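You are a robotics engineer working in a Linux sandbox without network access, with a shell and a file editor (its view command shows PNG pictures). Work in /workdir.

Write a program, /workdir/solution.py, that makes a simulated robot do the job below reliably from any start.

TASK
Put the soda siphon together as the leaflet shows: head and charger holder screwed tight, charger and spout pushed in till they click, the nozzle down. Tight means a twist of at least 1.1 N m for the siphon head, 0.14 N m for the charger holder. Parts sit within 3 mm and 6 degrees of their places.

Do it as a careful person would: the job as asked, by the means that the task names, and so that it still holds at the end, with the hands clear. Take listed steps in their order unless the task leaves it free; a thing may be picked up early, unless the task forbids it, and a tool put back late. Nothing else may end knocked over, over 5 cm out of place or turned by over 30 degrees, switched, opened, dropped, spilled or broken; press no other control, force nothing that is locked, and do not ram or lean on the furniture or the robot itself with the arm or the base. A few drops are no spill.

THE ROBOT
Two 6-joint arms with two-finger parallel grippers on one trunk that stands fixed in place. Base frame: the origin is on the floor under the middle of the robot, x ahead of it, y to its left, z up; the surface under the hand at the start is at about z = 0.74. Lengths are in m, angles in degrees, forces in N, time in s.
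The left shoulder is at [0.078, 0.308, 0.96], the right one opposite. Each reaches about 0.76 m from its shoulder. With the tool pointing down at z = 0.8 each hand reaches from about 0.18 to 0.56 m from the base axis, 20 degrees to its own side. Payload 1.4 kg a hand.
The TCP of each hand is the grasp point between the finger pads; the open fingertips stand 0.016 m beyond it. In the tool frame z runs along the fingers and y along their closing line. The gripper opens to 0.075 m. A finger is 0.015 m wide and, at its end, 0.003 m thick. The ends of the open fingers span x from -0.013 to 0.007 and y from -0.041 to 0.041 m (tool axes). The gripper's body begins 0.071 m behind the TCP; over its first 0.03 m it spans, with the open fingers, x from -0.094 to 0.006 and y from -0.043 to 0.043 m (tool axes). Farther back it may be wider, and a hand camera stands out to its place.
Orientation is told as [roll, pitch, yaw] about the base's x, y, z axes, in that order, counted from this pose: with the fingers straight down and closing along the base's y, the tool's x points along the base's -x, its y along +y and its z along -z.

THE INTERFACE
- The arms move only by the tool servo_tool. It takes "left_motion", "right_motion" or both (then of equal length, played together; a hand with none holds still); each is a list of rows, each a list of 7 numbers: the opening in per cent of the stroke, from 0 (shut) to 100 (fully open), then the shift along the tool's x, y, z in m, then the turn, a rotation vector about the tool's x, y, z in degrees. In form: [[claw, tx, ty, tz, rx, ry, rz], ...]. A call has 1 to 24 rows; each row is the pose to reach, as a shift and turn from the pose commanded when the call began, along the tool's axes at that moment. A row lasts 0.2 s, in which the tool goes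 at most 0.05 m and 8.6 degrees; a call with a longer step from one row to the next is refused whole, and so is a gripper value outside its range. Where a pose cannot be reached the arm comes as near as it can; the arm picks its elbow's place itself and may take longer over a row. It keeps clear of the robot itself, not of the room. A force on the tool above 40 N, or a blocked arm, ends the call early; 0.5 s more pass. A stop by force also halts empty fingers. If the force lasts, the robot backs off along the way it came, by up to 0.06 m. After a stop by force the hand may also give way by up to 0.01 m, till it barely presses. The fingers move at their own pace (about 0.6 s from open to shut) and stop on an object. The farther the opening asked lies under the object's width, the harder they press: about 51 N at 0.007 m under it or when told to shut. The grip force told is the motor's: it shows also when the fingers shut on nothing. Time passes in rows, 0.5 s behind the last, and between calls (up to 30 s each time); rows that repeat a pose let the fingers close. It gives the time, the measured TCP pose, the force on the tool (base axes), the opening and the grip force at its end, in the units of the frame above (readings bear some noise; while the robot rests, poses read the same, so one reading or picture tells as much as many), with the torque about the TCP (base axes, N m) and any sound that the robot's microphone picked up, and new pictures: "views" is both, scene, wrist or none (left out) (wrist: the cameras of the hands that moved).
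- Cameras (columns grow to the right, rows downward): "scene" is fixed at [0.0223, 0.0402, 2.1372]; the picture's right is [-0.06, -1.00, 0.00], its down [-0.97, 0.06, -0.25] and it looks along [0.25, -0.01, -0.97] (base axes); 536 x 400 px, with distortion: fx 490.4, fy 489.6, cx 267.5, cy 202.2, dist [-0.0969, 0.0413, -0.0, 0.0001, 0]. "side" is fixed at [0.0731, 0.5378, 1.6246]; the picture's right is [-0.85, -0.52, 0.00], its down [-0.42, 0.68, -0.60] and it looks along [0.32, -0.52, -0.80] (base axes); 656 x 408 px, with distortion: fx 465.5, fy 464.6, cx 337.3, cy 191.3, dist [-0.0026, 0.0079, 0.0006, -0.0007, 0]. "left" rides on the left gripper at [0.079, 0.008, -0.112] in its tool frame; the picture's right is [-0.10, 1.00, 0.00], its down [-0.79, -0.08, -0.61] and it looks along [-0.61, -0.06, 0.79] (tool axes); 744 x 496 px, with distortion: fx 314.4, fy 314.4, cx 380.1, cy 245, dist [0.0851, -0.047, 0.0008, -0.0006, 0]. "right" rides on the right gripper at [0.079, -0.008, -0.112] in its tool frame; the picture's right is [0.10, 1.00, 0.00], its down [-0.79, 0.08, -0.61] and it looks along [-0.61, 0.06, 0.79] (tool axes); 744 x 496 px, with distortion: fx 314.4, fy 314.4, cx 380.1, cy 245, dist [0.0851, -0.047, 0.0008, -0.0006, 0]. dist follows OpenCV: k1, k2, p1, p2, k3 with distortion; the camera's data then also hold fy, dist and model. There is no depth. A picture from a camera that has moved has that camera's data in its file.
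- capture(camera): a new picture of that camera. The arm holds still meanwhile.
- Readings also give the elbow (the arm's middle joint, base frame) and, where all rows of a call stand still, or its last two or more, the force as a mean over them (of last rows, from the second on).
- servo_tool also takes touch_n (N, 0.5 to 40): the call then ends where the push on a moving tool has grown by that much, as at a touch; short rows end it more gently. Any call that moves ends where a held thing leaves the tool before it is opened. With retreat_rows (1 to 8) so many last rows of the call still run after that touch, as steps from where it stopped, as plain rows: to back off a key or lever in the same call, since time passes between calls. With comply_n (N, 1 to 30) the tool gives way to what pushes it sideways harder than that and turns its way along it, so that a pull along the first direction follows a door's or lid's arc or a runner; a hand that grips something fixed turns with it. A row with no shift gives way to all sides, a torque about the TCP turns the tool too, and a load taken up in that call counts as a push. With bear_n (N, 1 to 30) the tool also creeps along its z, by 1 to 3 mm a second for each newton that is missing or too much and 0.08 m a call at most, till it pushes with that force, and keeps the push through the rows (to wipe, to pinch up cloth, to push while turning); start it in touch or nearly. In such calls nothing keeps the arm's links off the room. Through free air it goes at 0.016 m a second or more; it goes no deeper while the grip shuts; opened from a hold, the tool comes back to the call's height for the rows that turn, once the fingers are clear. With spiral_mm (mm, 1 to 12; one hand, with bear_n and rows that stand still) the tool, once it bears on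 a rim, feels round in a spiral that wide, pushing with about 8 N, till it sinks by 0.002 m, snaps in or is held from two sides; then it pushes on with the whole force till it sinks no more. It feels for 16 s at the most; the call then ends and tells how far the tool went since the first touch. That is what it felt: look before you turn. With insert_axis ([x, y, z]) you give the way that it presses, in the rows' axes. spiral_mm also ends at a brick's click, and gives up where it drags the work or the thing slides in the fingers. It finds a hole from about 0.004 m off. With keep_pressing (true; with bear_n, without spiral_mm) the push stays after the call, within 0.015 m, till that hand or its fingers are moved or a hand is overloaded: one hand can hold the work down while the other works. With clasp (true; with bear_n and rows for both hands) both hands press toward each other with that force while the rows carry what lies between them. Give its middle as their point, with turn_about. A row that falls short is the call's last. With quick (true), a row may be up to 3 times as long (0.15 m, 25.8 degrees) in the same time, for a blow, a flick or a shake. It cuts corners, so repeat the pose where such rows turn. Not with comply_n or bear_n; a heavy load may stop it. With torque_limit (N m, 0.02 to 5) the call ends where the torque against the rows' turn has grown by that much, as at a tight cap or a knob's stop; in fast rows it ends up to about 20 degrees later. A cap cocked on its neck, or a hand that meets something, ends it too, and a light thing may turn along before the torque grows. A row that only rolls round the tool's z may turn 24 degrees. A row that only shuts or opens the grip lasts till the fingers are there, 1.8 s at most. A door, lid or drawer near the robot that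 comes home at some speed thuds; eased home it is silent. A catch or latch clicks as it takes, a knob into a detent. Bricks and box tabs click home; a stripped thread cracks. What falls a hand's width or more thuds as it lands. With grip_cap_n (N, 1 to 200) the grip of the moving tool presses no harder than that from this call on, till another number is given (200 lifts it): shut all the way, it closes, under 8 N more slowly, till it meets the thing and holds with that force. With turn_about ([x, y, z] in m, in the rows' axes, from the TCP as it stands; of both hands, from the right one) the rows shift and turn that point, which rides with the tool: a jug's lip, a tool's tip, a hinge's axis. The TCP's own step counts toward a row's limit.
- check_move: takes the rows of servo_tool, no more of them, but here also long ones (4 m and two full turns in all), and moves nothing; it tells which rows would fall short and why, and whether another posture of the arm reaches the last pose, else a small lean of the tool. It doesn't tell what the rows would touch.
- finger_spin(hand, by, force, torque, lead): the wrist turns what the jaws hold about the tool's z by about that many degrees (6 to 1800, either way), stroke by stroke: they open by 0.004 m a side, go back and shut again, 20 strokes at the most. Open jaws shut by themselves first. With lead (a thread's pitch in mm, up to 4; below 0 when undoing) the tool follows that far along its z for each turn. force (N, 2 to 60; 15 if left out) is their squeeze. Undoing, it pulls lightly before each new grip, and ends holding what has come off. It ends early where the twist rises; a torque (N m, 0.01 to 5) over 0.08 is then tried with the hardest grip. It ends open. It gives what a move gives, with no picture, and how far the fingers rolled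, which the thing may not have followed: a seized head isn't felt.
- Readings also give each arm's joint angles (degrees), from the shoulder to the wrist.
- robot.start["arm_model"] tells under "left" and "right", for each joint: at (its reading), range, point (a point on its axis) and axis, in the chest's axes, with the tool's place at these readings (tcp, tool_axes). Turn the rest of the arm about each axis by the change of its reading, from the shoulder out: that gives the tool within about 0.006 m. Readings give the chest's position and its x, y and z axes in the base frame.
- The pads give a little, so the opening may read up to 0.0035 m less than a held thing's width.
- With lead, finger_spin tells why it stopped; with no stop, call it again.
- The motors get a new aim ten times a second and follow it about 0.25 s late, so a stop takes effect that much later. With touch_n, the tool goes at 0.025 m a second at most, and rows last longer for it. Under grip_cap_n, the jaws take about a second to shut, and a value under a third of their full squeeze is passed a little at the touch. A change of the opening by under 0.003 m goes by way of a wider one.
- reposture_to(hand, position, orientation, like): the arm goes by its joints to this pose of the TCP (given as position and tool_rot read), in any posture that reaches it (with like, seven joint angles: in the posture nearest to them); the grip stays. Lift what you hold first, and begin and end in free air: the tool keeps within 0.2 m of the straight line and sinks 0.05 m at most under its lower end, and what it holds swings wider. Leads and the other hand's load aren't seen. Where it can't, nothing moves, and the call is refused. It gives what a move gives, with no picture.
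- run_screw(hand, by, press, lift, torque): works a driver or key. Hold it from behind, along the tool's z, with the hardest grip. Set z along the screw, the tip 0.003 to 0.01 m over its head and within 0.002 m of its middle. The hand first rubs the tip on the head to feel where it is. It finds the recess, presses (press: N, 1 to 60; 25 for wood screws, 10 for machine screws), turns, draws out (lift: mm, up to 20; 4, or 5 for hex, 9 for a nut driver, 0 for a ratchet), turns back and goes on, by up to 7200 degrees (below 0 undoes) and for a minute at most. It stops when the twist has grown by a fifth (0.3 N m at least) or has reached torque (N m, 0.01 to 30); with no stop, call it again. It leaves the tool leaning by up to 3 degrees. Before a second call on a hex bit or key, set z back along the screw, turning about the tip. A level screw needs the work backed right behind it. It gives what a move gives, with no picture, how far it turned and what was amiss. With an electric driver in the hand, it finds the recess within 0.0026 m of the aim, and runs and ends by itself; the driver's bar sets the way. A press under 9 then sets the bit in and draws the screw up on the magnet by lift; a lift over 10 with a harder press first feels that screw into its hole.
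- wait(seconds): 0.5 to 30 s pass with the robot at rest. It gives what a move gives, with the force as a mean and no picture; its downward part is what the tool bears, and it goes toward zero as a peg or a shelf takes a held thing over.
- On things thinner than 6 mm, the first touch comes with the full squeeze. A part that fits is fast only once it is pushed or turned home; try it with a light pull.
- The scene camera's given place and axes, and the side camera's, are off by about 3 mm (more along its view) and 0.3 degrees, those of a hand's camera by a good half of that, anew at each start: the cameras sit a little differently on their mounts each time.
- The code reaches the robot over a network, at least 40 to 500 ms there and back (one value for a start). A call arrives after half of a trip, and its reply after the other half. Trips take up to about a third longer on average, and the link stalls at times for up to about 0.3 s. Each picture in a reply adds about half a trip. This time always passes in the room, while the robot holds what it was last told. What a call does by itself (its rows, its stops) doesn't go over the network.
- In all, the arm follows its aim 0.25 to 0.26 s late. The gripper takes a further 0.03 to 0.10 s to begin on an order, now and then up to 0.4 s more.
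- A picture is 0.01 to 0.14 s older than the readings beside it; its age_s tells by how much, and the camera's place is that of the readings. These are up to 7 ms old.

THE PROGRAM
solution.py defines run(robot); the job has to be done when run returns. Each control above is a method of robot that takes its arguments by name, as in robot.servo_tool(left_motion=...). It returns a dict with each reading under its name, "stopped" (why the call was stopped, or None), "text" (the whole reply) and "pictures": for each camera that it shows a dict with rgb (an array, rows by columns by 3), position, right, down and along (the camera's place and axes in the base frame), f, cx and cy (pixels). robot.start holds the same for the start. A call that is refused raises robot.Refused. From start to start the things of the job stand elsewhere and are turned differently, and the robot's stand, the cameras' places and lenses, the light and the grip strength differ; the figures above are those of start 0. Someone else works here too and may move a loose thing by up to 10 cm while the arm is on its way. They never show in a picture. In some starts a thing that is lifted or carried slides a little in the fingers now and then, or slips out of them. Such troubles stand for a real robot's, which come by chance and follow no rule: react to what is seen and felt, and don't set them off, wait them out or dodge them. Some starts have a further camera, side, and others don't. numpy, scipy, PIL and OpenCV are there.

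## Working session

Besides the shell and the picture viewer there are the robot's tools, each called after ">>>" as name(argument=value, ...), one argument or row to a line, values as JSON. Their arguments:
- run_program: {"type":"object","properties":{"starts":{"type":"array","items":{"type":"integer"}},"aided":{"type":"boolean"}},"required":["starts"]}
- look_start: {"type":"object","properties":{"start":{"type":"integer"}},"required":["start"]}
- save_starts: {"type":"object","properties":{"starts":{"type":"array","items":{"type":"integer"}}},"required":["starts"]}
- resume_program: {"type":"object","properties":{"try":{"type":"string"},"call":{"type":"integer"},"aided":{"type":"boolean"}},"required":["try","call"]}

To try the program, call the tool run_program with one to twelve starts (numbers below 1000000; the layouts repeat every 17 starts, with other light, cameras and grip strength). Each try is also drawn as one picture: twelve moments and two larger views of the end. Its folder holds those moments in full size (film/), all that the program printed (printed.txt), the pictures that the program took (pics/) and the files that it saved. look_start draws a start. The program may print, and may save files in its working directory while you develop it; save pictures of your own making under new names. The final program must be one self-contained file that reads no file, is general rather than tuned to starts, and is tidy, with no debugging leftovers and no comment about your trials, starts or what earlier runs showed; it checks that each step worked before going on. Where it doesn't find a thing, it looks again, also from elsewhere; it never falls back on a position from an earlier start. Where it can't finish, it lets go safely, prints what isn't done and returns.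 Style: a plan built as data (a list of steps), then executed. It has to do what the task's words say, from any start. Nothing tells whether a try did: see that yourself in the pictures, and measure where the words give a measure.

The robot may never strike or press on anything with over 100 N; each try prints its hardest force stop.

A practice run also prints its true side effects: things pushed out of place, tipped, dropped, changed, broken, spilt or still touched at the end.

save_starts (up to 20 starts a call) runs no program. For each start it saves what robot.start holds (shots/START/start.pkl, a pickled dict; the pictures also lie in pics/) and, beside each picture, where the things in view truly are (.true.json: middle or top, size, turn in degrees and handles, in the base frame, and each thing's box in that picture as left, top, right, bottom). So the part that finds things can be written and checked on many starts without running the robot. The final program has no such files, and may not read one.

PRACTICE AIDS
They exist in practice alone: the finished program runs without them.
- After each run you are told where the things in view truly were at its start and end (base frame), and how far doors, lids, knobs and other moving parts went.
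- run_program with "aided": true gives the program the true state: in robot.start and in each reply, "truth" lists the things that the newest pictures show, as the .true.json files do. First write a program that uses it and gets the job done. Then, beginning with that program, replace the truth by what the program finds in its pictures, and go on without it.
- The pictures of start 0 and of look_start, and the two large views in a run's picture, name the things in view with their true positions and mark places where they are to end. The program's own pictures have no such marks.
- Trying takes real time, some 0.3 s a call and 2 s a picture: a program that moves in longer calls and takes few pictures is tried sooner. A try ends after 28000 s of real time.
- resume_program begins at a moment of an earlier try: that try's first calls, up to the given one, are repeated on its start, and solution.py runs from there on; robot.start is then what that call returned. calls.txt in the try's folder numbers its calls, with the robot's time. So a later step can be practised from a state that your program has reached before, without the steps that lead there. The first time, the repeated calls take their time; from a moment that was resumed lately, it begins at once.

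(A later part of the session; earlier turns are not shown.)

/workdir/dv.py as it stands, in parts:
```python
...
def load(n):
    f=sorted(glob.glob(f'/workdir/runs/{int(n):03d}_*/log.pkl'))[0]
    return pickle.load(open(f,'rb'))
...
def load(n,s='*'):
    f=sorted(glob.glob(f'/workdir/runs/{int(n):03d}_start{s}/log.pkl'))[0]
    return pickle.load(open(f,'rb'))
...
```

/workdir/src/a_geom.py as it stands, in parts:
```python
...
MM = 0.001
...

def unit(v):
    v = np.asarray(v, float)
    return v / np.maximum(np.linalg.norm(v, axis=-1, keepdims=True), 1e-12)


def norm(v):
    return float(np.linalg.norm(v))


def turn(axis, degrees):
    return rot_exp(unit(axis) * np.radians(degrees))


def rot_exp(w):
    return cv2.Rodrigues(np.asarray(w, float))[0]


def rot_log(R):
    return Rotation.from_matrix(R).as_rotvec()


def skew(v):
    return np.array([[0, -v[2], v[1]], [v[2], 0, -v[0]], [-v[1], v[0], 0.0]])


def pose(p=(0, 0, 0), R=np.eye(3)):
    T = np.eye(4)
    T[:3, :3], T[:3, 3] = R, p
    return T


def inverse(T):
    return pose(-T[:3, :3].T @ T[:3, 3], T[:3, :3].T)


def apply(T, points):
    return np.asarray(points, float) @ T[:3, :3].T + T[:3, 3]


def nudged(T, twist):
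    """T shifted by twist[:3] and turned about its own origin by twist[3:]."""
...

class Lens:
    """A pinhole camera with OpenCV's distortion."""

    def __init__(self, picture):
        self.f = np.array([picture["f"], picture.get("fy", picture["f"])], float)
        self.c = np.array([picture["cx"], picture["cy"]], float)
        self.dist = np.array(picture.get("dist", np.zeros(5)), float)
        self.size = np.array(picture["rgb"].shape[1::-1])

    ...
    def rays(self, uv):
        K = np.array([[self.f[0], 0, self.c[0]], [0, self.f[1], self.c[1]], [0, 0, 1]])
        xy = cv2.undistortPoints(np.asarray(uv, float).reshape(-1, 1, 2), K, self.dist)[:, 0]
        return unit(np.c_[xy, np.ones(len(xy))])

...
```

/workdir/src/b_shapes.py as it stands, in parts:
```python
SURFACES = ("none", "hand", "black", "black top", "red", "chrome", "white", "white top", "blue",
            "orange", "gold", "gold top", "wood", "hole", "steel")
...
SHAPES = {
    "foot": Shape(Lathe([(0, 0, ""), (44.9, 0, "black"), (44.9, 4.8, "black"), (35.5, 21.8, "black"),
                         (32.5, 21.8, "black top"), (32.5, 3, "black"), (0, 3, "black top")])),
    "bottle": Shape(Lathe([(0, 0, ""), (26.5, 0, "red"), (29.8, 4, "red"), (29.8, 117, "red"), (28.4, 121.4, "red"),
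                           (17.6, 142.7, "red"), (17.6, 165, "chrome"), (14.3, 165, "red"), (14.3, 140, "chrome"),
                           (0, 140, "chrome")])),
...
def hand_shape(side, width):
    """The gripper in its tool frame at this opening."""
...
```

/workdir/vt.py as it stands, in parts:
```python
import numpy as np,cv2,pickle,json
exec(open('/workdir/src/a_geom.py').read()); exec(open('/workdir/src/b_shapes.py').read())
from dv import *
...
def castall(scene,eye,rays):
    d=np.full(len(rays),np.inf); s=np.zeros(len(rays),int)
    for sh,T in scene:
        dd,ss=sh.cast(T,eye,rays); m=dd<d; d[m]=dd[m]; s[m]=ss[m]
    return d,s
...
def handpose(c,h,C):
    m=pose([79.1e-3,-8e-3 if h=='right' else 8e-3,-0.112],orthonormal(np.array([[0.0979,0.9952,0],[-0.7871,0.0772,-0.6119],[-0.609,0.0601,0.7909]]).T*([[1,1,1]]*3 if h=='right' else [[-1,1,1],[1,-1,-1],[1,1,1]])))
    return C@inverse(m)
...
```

View /workdir/v/a.png

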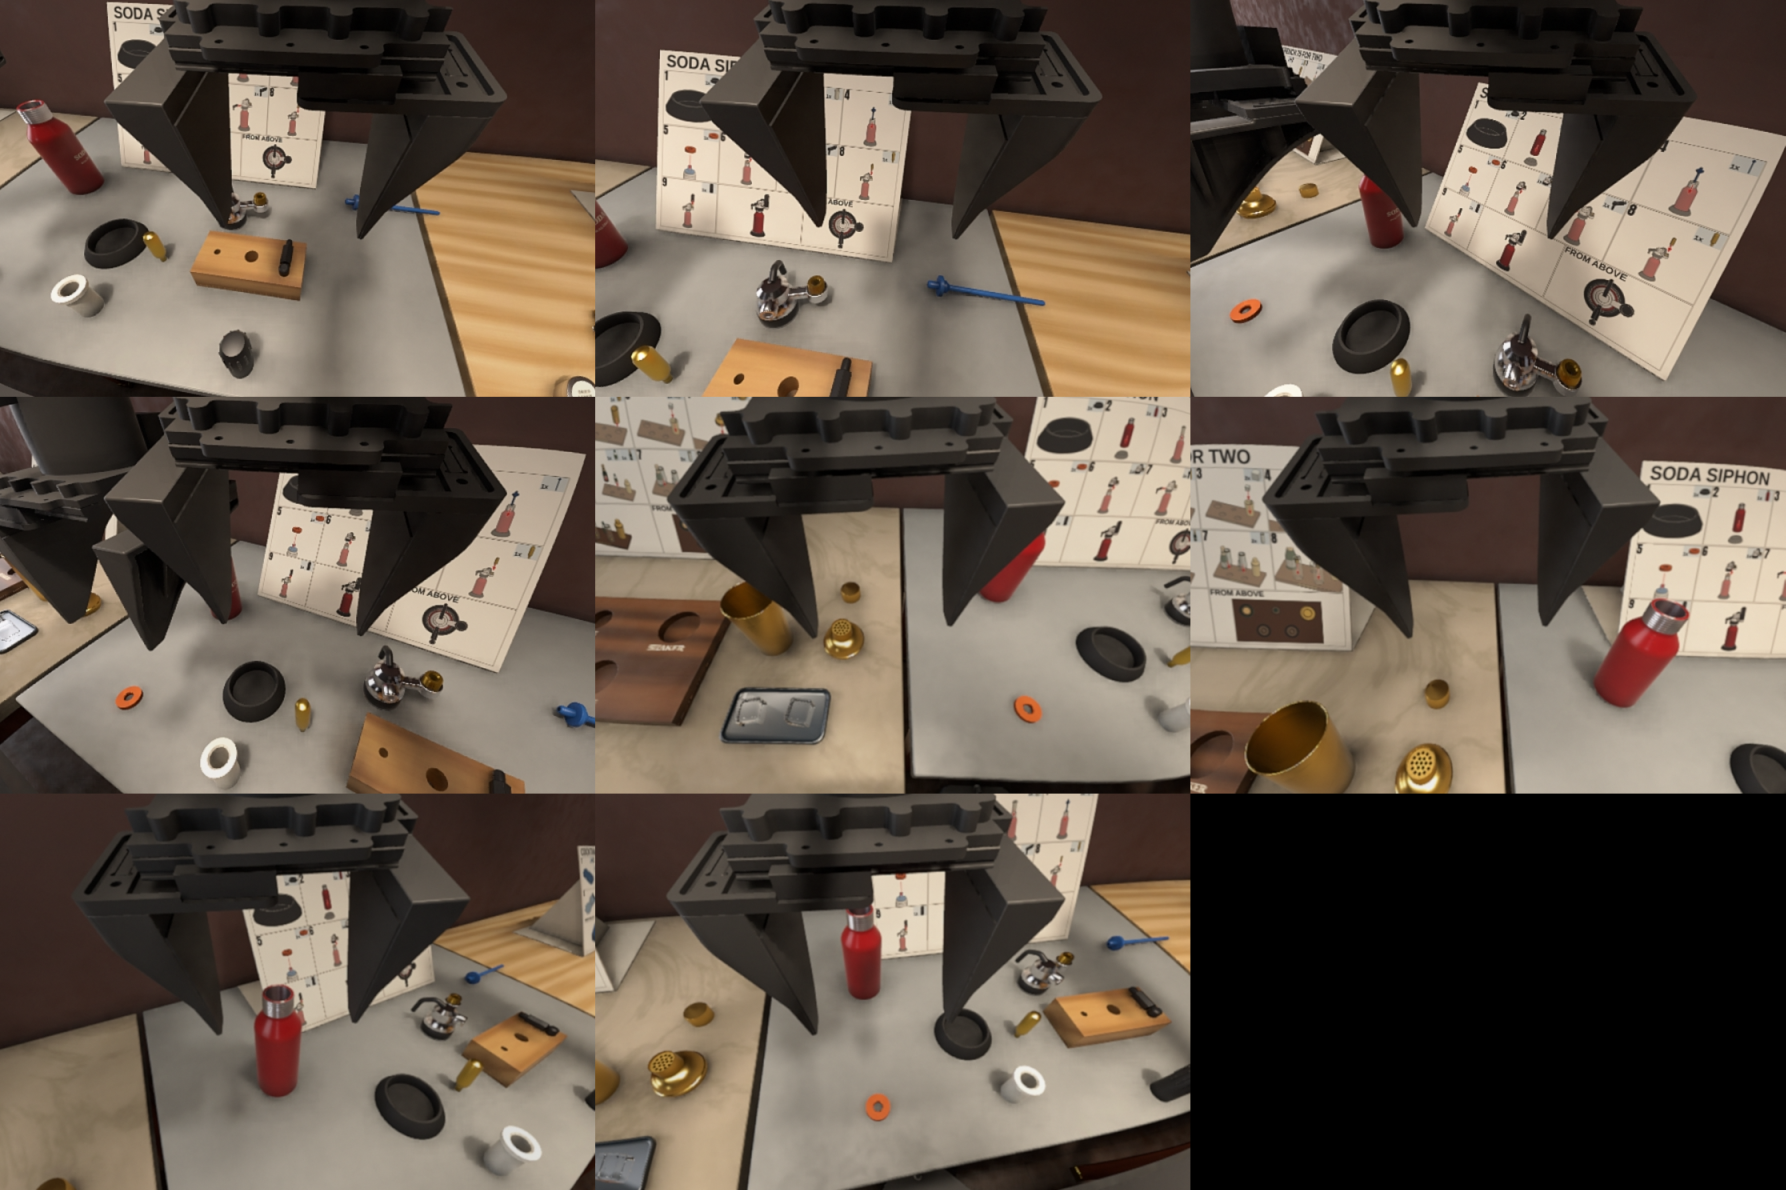

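```bash
cd /workdir
python3 - <<'E'
import re
s=open('src/a_geom.py').read()
old=s[s.index('def unit(v):'):s.index('class Lens:')]
new='''def unit(v):
    v = np.asarray(v, float)
    return v / np.maximum(np.linalg.norm(v, axis=-1, keepdims=True), 1e-12)


def norm(v):
    return np.linalg.norm(v, axis=-1)


def dot(a, b):
    return np.sum(a * b, axis=-1)


def skew(v):
    return np.cross(np.eye(3), np.asarray(v, float)[..., None, :])


def rot_exp(w):
    angle, K = norm(w)[..., None, None], skew(unit(w))
    return np.eye(3) + np.sin(angle) * K + (1 - np.cos(angle)) * K @ K


def rot_log(R):
    return Rotation.from_matrix(R.reshape(-1, 3, 3)).as_rotvec().reshape(R.shape[:-1])


def turn(axis, degrees):
    return rot_exp(unit(axis) * np.radians(degrees)[..., None])


def angle_about(axis, a, b):
    """The turn about the axis that brings a toward b, in radians."""
    return np.arctan2(dot(axis, np.cross(a, b)), dot(a, b) - dot(a, axis) * dot(b, axis))


def degrees_between(a, b):
    return np.degrees(np.arctan2(norm(np.cross(a, b)), dot(a, b)))


def pose(p=(0, 0, 0), R=np.eye(3)):
    T = np.zeros(np.broadcast_shapes(np.shape(p)[:-1], np.shape(R)[:-2]) + (4, 4))
    T[..., :3, :3], T[..., :3, 3], T[..., 3, 3] = R, p, 1
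    return T


def origin(T):
    return T[..., :3, 3]


def axes(T):
    return T[..., :3, :3]


def rotate(R, v):
    return (R @ np.asarray(v, float)[..., None])[..., 0]


def inverse(T):
    R = np.swapaxes(axes(T), -1, -2)
    return pose(-rotate(R, origin(T)), R)


def apply(T, points):
    """Points given in the axes of T (or of each T), in the axes that T is given in."""
    points = np.asarray(points, float)
    if points.ndim == 1:
        return rotate(axes(T), points) + origin(T)
    return points @ np.swapaxes(axes(T), -1, -2) + origin(T)[..., None, :]


def shifted(T, by):
    return pose(origin(T) + by, axes(T))


def nudged(T, twist):
    """T shifted by twist[:3] and turned about its own origin by twist[3:]."""
    return pose(origin(T) + twist[..., :3], rot_exp(twist[..., 3:]) @ axes(T))


def twist_to(A, B):
    return np.concatenate([origin(B) - origin(A), rot_log(axes(B) @ np.swapaxes(axes(A), -1, -2))], -1)


def carry(lever):
    """Maps a twist about a point to the same twist about point + lever."""
    M = np.eye(6)
    M[:3, 3:] = -skew(lever)
    return M


def both(R):
    """Turns both halves of a twist."""
    return np.kron(np.eye(2), R)


def spread(mm, degrees):
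    """The covariance of a twist with these standard deviations."""
    return np.diag(np.r_[np.broadcast_to(mm, 3) * MM, np.radians(np.broadcast_to(degrees, 3))] ** 2)


def orthonormal(R):
    u, _, vt = np.linalg.svd(R)
    return u @ vt


'''
open('src/a_geom.py','w').write(s.replace(old,new))
E
cat > src/c_arm.py <<'E'


# ---------------------------------------------------------------- the arms' joints

SIDES = ("left", "right")
OTHER = {"left": "right", "right": "left"}
OUTWARD = {"left": 1, "right": -1}
JOINTS = [0, 1, 3, 4, 5, 6]
DOWN = np.diag([-1.0, 1.0, -1.0])
WRIST = np.array([-44, 0, -166]) * MM
HAND_WEIGHT_AT = np.array([-40, 0, -120]) * MM


def read_pose(reply, side):
    R = Rotation.from_euler("xyz", reply[side + "_tool_rot"], degrees=True).as_matrix()
    return pose(reply[side + "_position"], R @ DOWN)


class Chain:
    """An arm as its readings count it. All methods take one posture or many."""

    def __init__(self, start, side):
        model = start["arm_model"][side]
        chest = pose(start["chest position"], orthonormal(np.transpose(start["chest axes"])))
        self.side = side
        self.zero, self.limits = np.radians(model["at"])[JOINTS], np.radians(model["range"])[JOINTS]
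        self.points = apply(chest, np.array(model["point"])[JOINTS])
        self.axes = unit(np.array(model["axis"])[JOINTS]) @ axes(chest).T
        self.tool = chest @ pose(model["tcp"], orthonormal(np.transpose(model["tool_axes"])))
        self.spins = np.zeros((6, 4, 4))
        self.spins[:, :3, :3], self.spins[:, :3, 3] = skew(self.axes), np.cross(self.points, self.axes)

    def frames(self, q):
        """The tool's pose, and the joints' axes and points."""
        angle = (q - self.zero)[..., None, None]
        steps = np.eye(4) + np.sin(angle) * self.spins + (1 - np.cos(angle)) * (self.spins @ self.spins)
        for i in range(1, 6):
            steps[..., i, :, :] = steps[..., i - 1, :, :] @ steps[..., i, :, :]
        R = axes(steps)
        return steps[..., 5, :, :] @ self.tool, rotate(R, self.axes), rotate(R, self.points) + origin(steps)

    def jacobian(self, q):
        T, along, points = self.frames(q)
        return T, np.swapaxes(np.concatenate([np.cross(along, origin(T)[..., None, :] - points), along], -1), -1, -2)

    def levers(self, q):
        """The lever of the hand's weight about each joint."""
        T, along, points = self.frames(q)
        return dot(np.cross(apply(T, HAND_WEIGHT_AT)[..., None, :] - points, -Z), along)

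    def refine(self, q, goal, rounds=2, damping=1e-3):
        weight = np.array([1, 1, 1, 0.15, 0.15, 0.15])
        for _ in range(rounds):
            T, J = self.jacobian(q)
            Jt = np.swapaxes(J, -1, -2) * weight ** 2
            step = rotate(np.linalg.inv(Jt @ J + damping ** 2 * np.eye(6)) @ Jt, twist_to(T, goal))
            q = q + np.clip(step, -0.05, 0.05)
        return q

    def solve(self, goal):
        """The elbow-up posture for a pose of the tool, and by how many metres the arm could reach farther."""
        a, p = self.axes, self.points
        wrist0, wrist = apply(self.tool, WRIST), apply(goal, WRIST)
        swing = angle_about(a[0], wrist0 - p[0], wrist - p[0])
        back = rot_exp(-swing[..., None] * a[0])
        wrist, R = rotate(back, wrist - p[0]) + p[0], back @ axes(goal)
        pitch = angle_about(a[1], self.tool[:3, 2], R[..., 2])
        R = rot_exp(-pitch[..., None] * a[1]) @ R
        yaw = angle_about(a[4], self.tool[:3, 2], R[..., 2])
        roll = angle_about(a[5], self.tool[:3, 0], (rot_exp(-yaw[..., None] * a[4]) @ R)[..., 0])
        span = wrist - rotate(rot_exp(pitch[..., None] * a[1]), wrist0 - p[3]) - p[1]
        upper, fore = p[2] - p[1], p[3] - p[2]
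        cos = (norm(span) ** 2 - upper @ upper - fore @ fore) / (2 * norm(upper) * norm(fore))
        elbow = np.arccos(np.clip(cos, -1, 1)) - angle_about(a[1], upper, fore)
        lift = angle_about(a[1], upper + rotate(rot_exp(elbow[..., None] * a[1]), fore), span)
        q = self.zero + np.stack([swing, lift, elbow, pitch - lift - elbow, yaw, roll], -1)
        middle = self.limits.mean(1)
        q = (q - middle + np.pi) % (2 * np.pi) - np.pi + middle
        return self.refine(q, goal, 1, 0.01), norm(upper) + norm(fore) - norm(span)

    def read(self, reply):
        """The joint angles, sharpened by the finer reading of the tool's place."""
        q = np.radians(reply[self.side + "_joint angles"])[JOINTS]
        return self.refine(q, read_pose(reply, self.side), 1, 0.06)
E
cat > src/d_belief.py <<'E'


# ---------------------------------------------------------------- what is known of the poses

TABLE = 0.74
MOUNT = pose(np.array([79.1, -8, -112]) * MM,
             orthonormal(np.array([[0.0979, 0.9952, 0], [-0.7871, 0.0772, -0.6119], [-0.609, 0.0601, 0.7909]]).T))
MOUNTS = {"right": MOUNT, "left": np.diag([1, -1, 1, 1]) @ MOUNT @ np.diag([-1, 1, 1, 1])}
BACKLASH = np.radians([-0.13, -0.04, -0.01, 0, -0.06, -0.08])
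WANDER = spread(0.8, 0.15)


class Belief:
    """One Kalman filter over the arms' errors and the poses of all things.

    Each entry has six numbers. A pose is held against its parent: the room (None), a hand or another thing.
    A hand is its arm's base, the joints with their offsets and sag, a wander that changes with the posture,
    and the tool's own offset."""

    def __init__(self, chains):
        self.chains = chains
        kinds = ("", " base", " offset", " sag", " wander", " camera")
        names = [side + kind for side in SIDES for kind in kinds] + list(SHAPES)
        self.slot = {name: slice(6 * i, 6 * i + 6) for i, name in enumerate(names)}
        self.P = np.zeros((6 * len(names),) * 2)
        self.parent, self.local = {}, {}
        self.q = {side: chains[side].zero for side in SIDES}
        self.heading = {side: np.zeros(6) for side in SIDES}
        for side in SIDES:
            self.put(side + " base", pose(chains[side].points[0], turn(Y, -0.95)), spread(8, 0.5))
            self.put(side + " offset", np.zeros(6), spread(np.radians(0.35) / MM, 3.5))
            self.put(side + " sag", np.radians([0, 1.1, 0, 4, 9, 0]), np.diag(np.radians([0, 0.8, 0.8, 3, 5, 0]) ** 2))
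            self.put(side + " wander", np.zeros(6), WANDER)
            self.put(side, pose(np.array([1.2, 0, -2]) * MM), spread(2, 0.3))
            self.put(side + " camera", MOUNTS[side], spread(1.5, 0.25), side)

    def put(self, name, local, cov, parent=None):
        self.forget(name)
        self.parent[name], self.local[name] = parent, local
        self.P[self.slot[name], self.slot[name]] = cov

    def forget(self, name):
        self.P[self.slot[name]] = self.P[:, self.slot[name]] = 0
        self.local.pop(name, None)
        self.parent.pop(name, None)

    def things(self):
        return [name for name in SHAPES if name in self.local]

    def root(self, name):
        """The hand that carries a thing, or else the thing that stands on the table under it."""
        while name not in SIDES and self.parent[name]:
            name = self.parent[name]
        return name

    def copy(self):
        other = copy.copy(self)
        other.P, other.parent, other.local = self.P.copy(), dict(self.parent), dict(self.local)
        other.q, other.heading = dict(self.q), dict(self.heading)
        return other

    # -- hands

    def base(self, side):
        return self.local[side + " base"] @ pose(-self.chains[side].points[0])

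    def joint_errors(self, side, q):
        offset = self.local[side + " offset"] + BACKLASH * self.heading[side]
        return offset + self.local[side + " sag"] * self.chains[side].levers(q + offset)

    def arm_at(self, side, q):
        """The true pose of the tool and the true places of the joints at these readings."""
        T, _, points = self.chains[side].frames(q + self.joint_errors(side, q))
        base = self.base(side)
        return nudged(base @ T, self.local[side + " wander"]) @ self.local[side], apply(base, points)

    def posture(self, side, goal):
        """The readings at which the tool truly has this pose, and the room left to the arm's limits in degrees."""
        chain = self.chains[side]
        flange = nudged(goal @ inverse(self.local[side]), -self.local[side + " wander"])
        bent, spare = chain.solve(inverse(self.base(side)) @ flange)
        q = bent - self.joint_errors(side, bent - self.joint_errors(side, bent))
        room = np.degrees(np.minimum(q - chain.limits[:, 0], chain.limits[:, 1] - q).min(-1))
        return q, np.minimum(room, spare / MM - 3)

    def moved(self, side, q):
        change = q - self.q[side]
        self.heading[side] = np.where(np.abs(change) > np.radians(0.15), np.sign(change), self.heading[side])
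        self.q[side] = q
        travel = np.degrees(norm(change * [1, 1, 1, 0.7, 0.7, 0.5]))
        keep, slot = np.exp(-travel / 80 - 0.02 * min(travel, 1)), self.slot[side + " wander"]
        self.local[side + " wander"] = self.local[side + " wander"] * keep
        self.P[slot] *= keep
        self.P[:, slot] *= keep
        self.P[slot, slot] += WANDER * (1 - keep ** 2)

    # -- poses

    def pose(self, name):
        if name is None:
            return np.eye(4)
        if name in SIDES:
            return self.arm_at(name, self.q[name])[0]
        return self.pose(self.parent[name]) @ self.local[name]

    def linear(self, name):
        """A pose in the room, and how its twist follows from the filter's entries."""
        J = np.zeros((6, len(self.P)))
        if name is None:
            return np.eye(4), J
        if name in SIDES:
            chain, q, base = self.chains[name], self.q[name], self.local[name + " base"]
            bent = q + self.joint_errors(name, q)
            flange, by_joint = chain.jacobian(bent)
            above = nudged(self.base(name) @ flange, self.local[name + " wander"])
            J[:, self.slot[name + " base"]] = carry(origin(above) - origin(base))
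            J[:, self.slot[name + " offset"]] = both(axes(base)) @ by_joint
            J[:, self.slot[name + " sag"]] = both(axes(base)) @ by_joint * chain.levers(bent)
            J[:, self.slot[name + " wander"]] = np.eye(6)
        else:
            above, J = self.linear(self.parent[name])
        T = above @ self.local[name]
        J = carry(origin(T) - origin(above)) @ J
        J[:, self.slot[name]] += both(axes(above))
        return T, J

    def relative(self, name, frame):
        """A pose in the axes of another, and how its twist in those axes follows from the entries."""
        (T, J), (F, K) = self.linear(name), self.linear(frame)
        return inverse(F) @ T, both(axes(F).T) @ (J - carry(origin(T) - origin(F)) @ K)

    def doubt(self, name, frame, point=(0, 0, 0)):
        """The covariance of a point of a thing, in the axes of another."""
        T, J = self.relative(name, frame)
        J = (carry(rotate(axes(T), point)) @ J)[:3]
        return J @ self.P @ J.T

    def loosen(self, name, cov, point=(0, 0, 0)):
        """The thing may have moved about this point of it; cov is given in its parent's axes."""
        M = np.eye(6) if self.local[name].ndim == 1 else carry(-rotate(axes(self.local[name]), point))
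        self.P[self.slot[name], self.slot[name]] += M @ cov @ M.T

    def attach(self, name, parent):
        """From now on the thing moves with this parent."""
        local, J = self.relative(name, parent)
        M = np.eye(len(self.P))
        M[self.slot[name]] = J
        self.P = M @ self.P @ M.T
        self.parent[name], self.local[name] = parent, local

    def update(self, J, information, pull):
        """Takes in a measurement with the cost (J x)' information (J x) / 2 - pull' (J x)."""
        PJ = self.P @ J.T
        gain = PJ @ np.linalg.inv(np.eye(len(J)) + information @ J @ PJ)
        step = gain @ pull
        self.P = self.P - gain @ information @ PJ.T
        self.P = (self.P + self.P.T) / 2
        for name, local in self.local.items():
            own = step[self.slot[name]]
            self.local[name] = local + own if local.ndim == 1 else nudged(local, own)

    def tie(self, name, frame, point, at, rows, mm, axis=None, degrees=1.0):
        """A point of the thing lies at the given place of the frame along the frame's axes named by rows;
        axis = (direction in the thing, direction in the frame) makes these two agree as well."""
        T, J = self.relative(name, frame)
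        J = carry(rotate(axes(T), point)) @ J
        information, error = np.zeros((6, 6)), np.r_[np.asarray(at) - apply(T, point), 0, 0, 0]
        information[rows, rows] = (mm * MM) ** -2
        if axis is not None:
            now, wanted = rotate(axes(T), axis[0]), np.asarray(axis[1], float)
            error[3:] = unit(np.cross(now, wanted)) * np.radians(degrees_between(now, wanted))
            information[3:, 3:] = (np.eye(3) - np.outer(wanted, wanted)) / np.radians(degrees) ** 2
        self.update(J, information, information @ error)
E
sed -i '1i import copy\n' src/a_geom.py
cat > lib.py <<'E'
import os; os.environ['OMP_NUM_THREADS']='1'; os.environ['OPENBLAS_NUM_THREADS']='1'
import glob,pickle,time
for _f in sorted(glob.glob('/workdir/src/[a-y]_*.py')): exec(compile(open(_f).read(),_f,'exec'))
from dv import *
np.set_printoptions(precision=2,suppress=True,linewidth=200)
cv2.setNumThreads(1)
NAMES={'siphon foot':'foot','siphon bottle':'bottle','neck sleeve':'sleeve','riser tube':'tube','head gasket':'gasket','siphon head':'head','siphon spout':'spout','soda charger':'charger','charger holder':'holder','drying block':'block','leaflet':'leaflet'}
E
cat > t1.py <<'E'
from lib import *
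st,log=load(4,15)
ch={s:Chain(st,s) for s in SIDES}; b=Belief(ch)
rng=np.random.default_rng(0)
for s in SIDES:
    c=ch[s]; q=rng.uniform(c.limits[:,0]+.2,c.limits[:,1]-.2,(2000,6)); q[:,1]=rng.uniform(0,1.2,2000); q[:,2]=rng.uniform(.5,2,2000)
    T=b.arm_at(s,q)[0]; t=time.time(); q2,room=b.posture(s,T); print(time.time()-t)
    e=twist_to(T,b.arm_at(s,q2)[0]); print(np.percentile(norm(e[:,:3])*1000,[50,90,99]),np.percentile(np.degrees(np.abs(q-q2).max(1)),[50,90,99]))
    print(b.posture(s,T[0]))
    print(np.degrees([c.read(o)-np.radians(o[s+'_joint angles'])[JOINTS] for n,t,k,o in log if 'clock' in o]).std(0))
    T,J=b.linear(s+' camera'); x=rng.normal(size=len(b.P))*1e-5; b2=b.copy()
    for n,l in b2.local.items(): b2.local[n]=l+x[b.slot[n]] if l.ndim==1 else nudged(l,x[b.slot[n]])
    print((J@x)*1e5,twist_to(T,b2.pose(s+' camera'))*1e5)
    p=st['pictures'][s]; print(twist_to(read_pose(st,s)@MOUNTS[s],pose(p['position'],orthonormal(np.c_[p['right'],p['down'],p['along']])))*1000)
E
python3 t1.py
cat > t2.py <<'E'
from lib import *
import __main__
DB,TPS,SH=pickle.load(open('db4.pkl','rb')) if 0 else (None,None,None)
for s in (1,2,4,7,9,12):
  st,log=load(6,s)
  for n,t,k,o in (log[3],log[8]):
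    for h,p in o['pictures'].items():
        im=p['rgb']; print(s,h,np.median(im[20:150,200:500].reshape(-1,3),0),p['f'],im.shape,im.max(),[k for k in p if k not in('rgb',)] if s==1 else '')
E
python3 t2.py
```

```text
0.0314786434173584
[0.   0.   0.01] [0.   0.01 0.06]
(array([ 0.93,  0.59,  1.87, -1.29,  2.41,  1.54]), np.float64(13.989750121786681))
[0.03 0.03 0.04 0.03 0.04 0.04]
[-0.11 -1.66 -0.42 -2.26  2.69  1.8 ] [-0.12 -1.66 -0.42 -2.26  2.69  1.8 ]
[ 0.75  0.01  0.69  2.17 -0.09 -0.04]
0.03229069709777832
[0.   0.   0.01] [0.   0.02 0.06]
(array([ 0.71,  0.17,  1.59, -0.98,  1.62,  0.43]), np.float64(32.09522352887694))
[0.04 0.04 0.04 0.03 0.03 0.04]
[-1.22 -0.18 -0.47  1.21 -0.32 -0.71] [-1.22 -0.18 -0.47  1.2  -0.32 -0.71]
[-0.44  0.53 -0.91  1.8  -1.64 -0.77]
1 right [158. 155. 148.] 314.4 (496, 744, 3) 255 ['position', 'right', 'down', 'along', 'f', 'cx', 'cy', 'fy', 'dist', 'model', 'age_s']
1 left [130. 132. 130.] 314.4 (496, 744, 3) 245 ['position', 'right', 'down', 'along', 'f', 'cx', 'cy', 'fy', 'dist', 'model', 'age_s']
2 right [124. 117. 109.] 314.4 (496, 744, 3) 255 
2 left [153. 147. 138.] 314.4 (496, 744, 3) 255 
4 right [130. 111.  92.] 314.4 (496, 744, 3) 248 
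4 left [157. 148. 135.] 314.4 (496, 744, 3) 247 
7 right [152. 141. 131.] 314.4 (496, 744, 3) 255 
7 left [179. 174. 163.] 314.4 (496, 744, 3) 255 
9 right [144. 137. 128.] 314.4 (496, 744, 3) 255 
9 left [136. 135. 134.] 314.4 (496, 744, 3) 241 
12 right [150. 132. 106.] 314.4 (496, 744, 3) 255 
12 left [129. 119. 104.] 314.4 (496, 744, 3) 253 
```

```bash
cd /workdir; cat > t2.py <<'E'
import os; os.environ['OMP_NUM_THREADS']='1'
from vt import *
np.set_printoptions(precision=2,suppress=True,linewidth=200)
DB,TPS,SH=pickle.load(open('db4.pkl','rb'))
for s in (0,15):
  for h in ('left','right'):
    acc={}; D=[d for d in DB if d['s']==s and d['h']==h and d['q']>0.45][::2]
    tab=[]
    for d in D:
        c=d['c'];L=Lens(c);C=d['C']
        uv=np.stack(np.meshgrid(np.arange(0,744,2),np.arange(0,496,2)),-1); rays=L.rays(uv.reshape(-1,2))@C[:3,:3].T
        scene=[(SHAPES[n],T) for n,T in TPS[s].items()]+[(hand_shape(h,d['o'][h+'_width']),handpose(c,h,C))]
        dd,ss=castall(scene,C[:3,3],rays); ss=ss.reshape(uv.shape[:2]).astype(np.uint8); im=c['rgb'][::2,::2]
        W=C[:3,3]+rays*((0.74-C[2,3])/rays[:,2])[:,None]; t=((W[:,0]>.22)&(W[:,0]<.48)&(abs(W[:,1])<.2)&(rays[:,2]<0)).reshape(ss.shape)
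        for k in range(len(SURFACES)):
            m=cv2.erode((ss==k).astype(np.uint8),np.ones((3,3)))>0
            if k==0: m&=t
            acc.setdefault(k,[]).append(im[m])
    w=np.median(np.vstack(acc[0]),0); print(s,h,w)
    for k,v in acc.items():
        v=np.vstack(v)/w
        if len(v)>20 and (h=='left' or s==15): print('   ',SURFACES[k].ljust(10),'v',np.percentile(v.max(1),[3,15,50,85,97]),'g',np.percentile((v[:,1]+.03)/(v[:,0]+.03),[5,50,95]),'b',np.percentile((v[:,2]+.03)/(v[:,0]+.03),[5,50,95]))
E
python3 t2.py
```

```text
0 left [163. 159. 156.]
    none       v [0.12 0.45 1.   1.15 1.21] g [0.76 1.   1.01] b [0.64 1.   1.01]
    hand       v [0.09 0.17 0.28 0.45 0.79] g [0.8  0.95 0.98] b [0.73 0.95 1.  ]
    black      v [0.11 0.16 0.21 0.26 0.44] g [0.92 0.96 1.  ] b [0.92 0.98 1.02]
    black top  v [0.22 0.28 0.32 0.36 0.38] g [0.95 0.97 0.99] b [0.94 0.96 0.98]
    red        v [0.4  0.52 0.74 0.97 1.1 ] g [0.2  0.38 0.64] b [0.22 0.39 0.65]
    chrome     v [0.18 0.33 0.6  0.99 1.45] g [0.79 0.95 1.  ] b [0.81 0.98 1.03]
    white      v [0.5  0.6  0.82 0.95 1.02] g [0.95 0.97 0.98] b [0.9  0.95 0.97]
    white top  v [1.23 1.27 1.44 1.53 1.58] g [0.97 1.   1.02] b [0.94 0.99 1.03]
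    blue       v [0.51 0.69 0.96 1.1  1.19] g [1.41 1.7  1.91] b [2.14 2.81 3.41]
    orange     v [0.74 1.17 1.28 1.36 1.44] g [0.47 0.51 0.57] b [0.24 0.27 0.33]
    gold       v [0.3  0.44 0.73 1.   1.53] g [0.7  0.8  0.98] b [0.21 0.35 0.99]
    gold top   v [0.42 0.55 1.4  1.54 1.56] g [0.72 0.95 1.01] b [0.25 0.53 0.96]
    wood       v [0.47 0.6  0.99 1.23 1.3 ] g [0.71 0.76 0.78] b [0.45 0.5  0.56]
    hole       v [0.04 0.04 0.15 0.4  0.43] g [0.83 0.94 0.98] b [0.82 0.96 1.01]
0 right [182. 185. 187.]
15 left [127. 126. 128.]
    none       v [0.66 0.8  1.01 1.22 1.4 ] g [0.98 1.   1.02] b [0.97 0.99 1.03]
    hand       v [0.13 0.23 0.35 0.53 0.79] g [0.8  0.95 0.99] b [0.7  0.93 0.97]
    black      v [0.13 0.2  0.28 0.48 0.65] g [0.92 0.97 1.01] b [0.92 0.96 0.99]
    black top  v [0.28 0.31 0.39 0.47 0.51] g [0.95 0.97 0.99] b [0.95 0.97 0.99]
    red        v [0.46 0.57 0.91 1.16 1.4 ] g [0.17 0.38 0.76] b [0.2  0.38 0.75]
    chrome     v [0.22 0.28 0.42 0.8  2.02] g [0.53 0.77 0.99] b [0.54 0.79 0.99]
    white      v [0.39 0.44 0.56 0.73 1.  ] g [0.94 0.96 0.98] b [0.87 0.9  0.94]
    white top  v [1.35 1.59 1.73 1.85 1.91] g [0.96 0.97 0.98] b [0.92 0.92 0.93]
    orange     v [1.24 1.7  1.91 1.93 1.94] g [0.52 0.53 0.55] b [0.29 0.3  0.34]
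    gold       v [0.66 0.77 0.87 0.98 1.72] g [0.76 0.81 0.92] b [0.29 0.34 0.67]
    wood       v [0.35 0.56 1.12 1.35 1.5 ] g [0.7  0.75 0.83] b [0.44 0.49 0.68]
15 right [139. 144. 149.]
    none       v [0.57 0.78 1.01 1.12 1.24] g [0.99 1.   1.02] b [0.97 0.99 1.05]
    hand       v [0.06 0.15 0.26 0.47 0.99] g [0.75 0.95 0.99] b [0.68 0.94 0.99]
    black      v [0.06 0.12 0.17 0.23 0.42] g [0.93 0.97 1.03] b [0.9  0.98 1.03]
    black top  v [0.26 0.29 0.32 0.35 0.37] g [0.97 0.99 1.01] b [0.95 0.97 1.  ]
    red        v [0.32 0.39 0.45 0.63 0.74] g [0.2  0.43 0.63] b [0.22 0.44 0.63]
    chrome     v [0.32 0.37 0.53 0.73 0.89] g [0.72 0.89 0.95] b [0.75 0.88 0.94]
    white      v [0.32 0.4  0.51 0.58 0.59] g [0.94 0.97 0.99] b [0.89 0.92 0.95]
    white top  v [1.3  1.41 1.48 1.55 1.6 ] g [0.97 0.97 0.98] b [0.92 0.92 0.93]
    orange     v [0.83 1.24 1.49 1.58 1.62] g [0.5  0.53 0.56] b [0.27 0.3  0.35]
    gold       v [0.54 0.62 0.77 1.13 1.74] g [0.77 0.84 0.94] b [0.29 0.47 0.73]
    wood       v [0.31 0.78 1.26 1.46 1.58] g [0.75 0.81 0.91] b [0.5  0.63 0.87]
```

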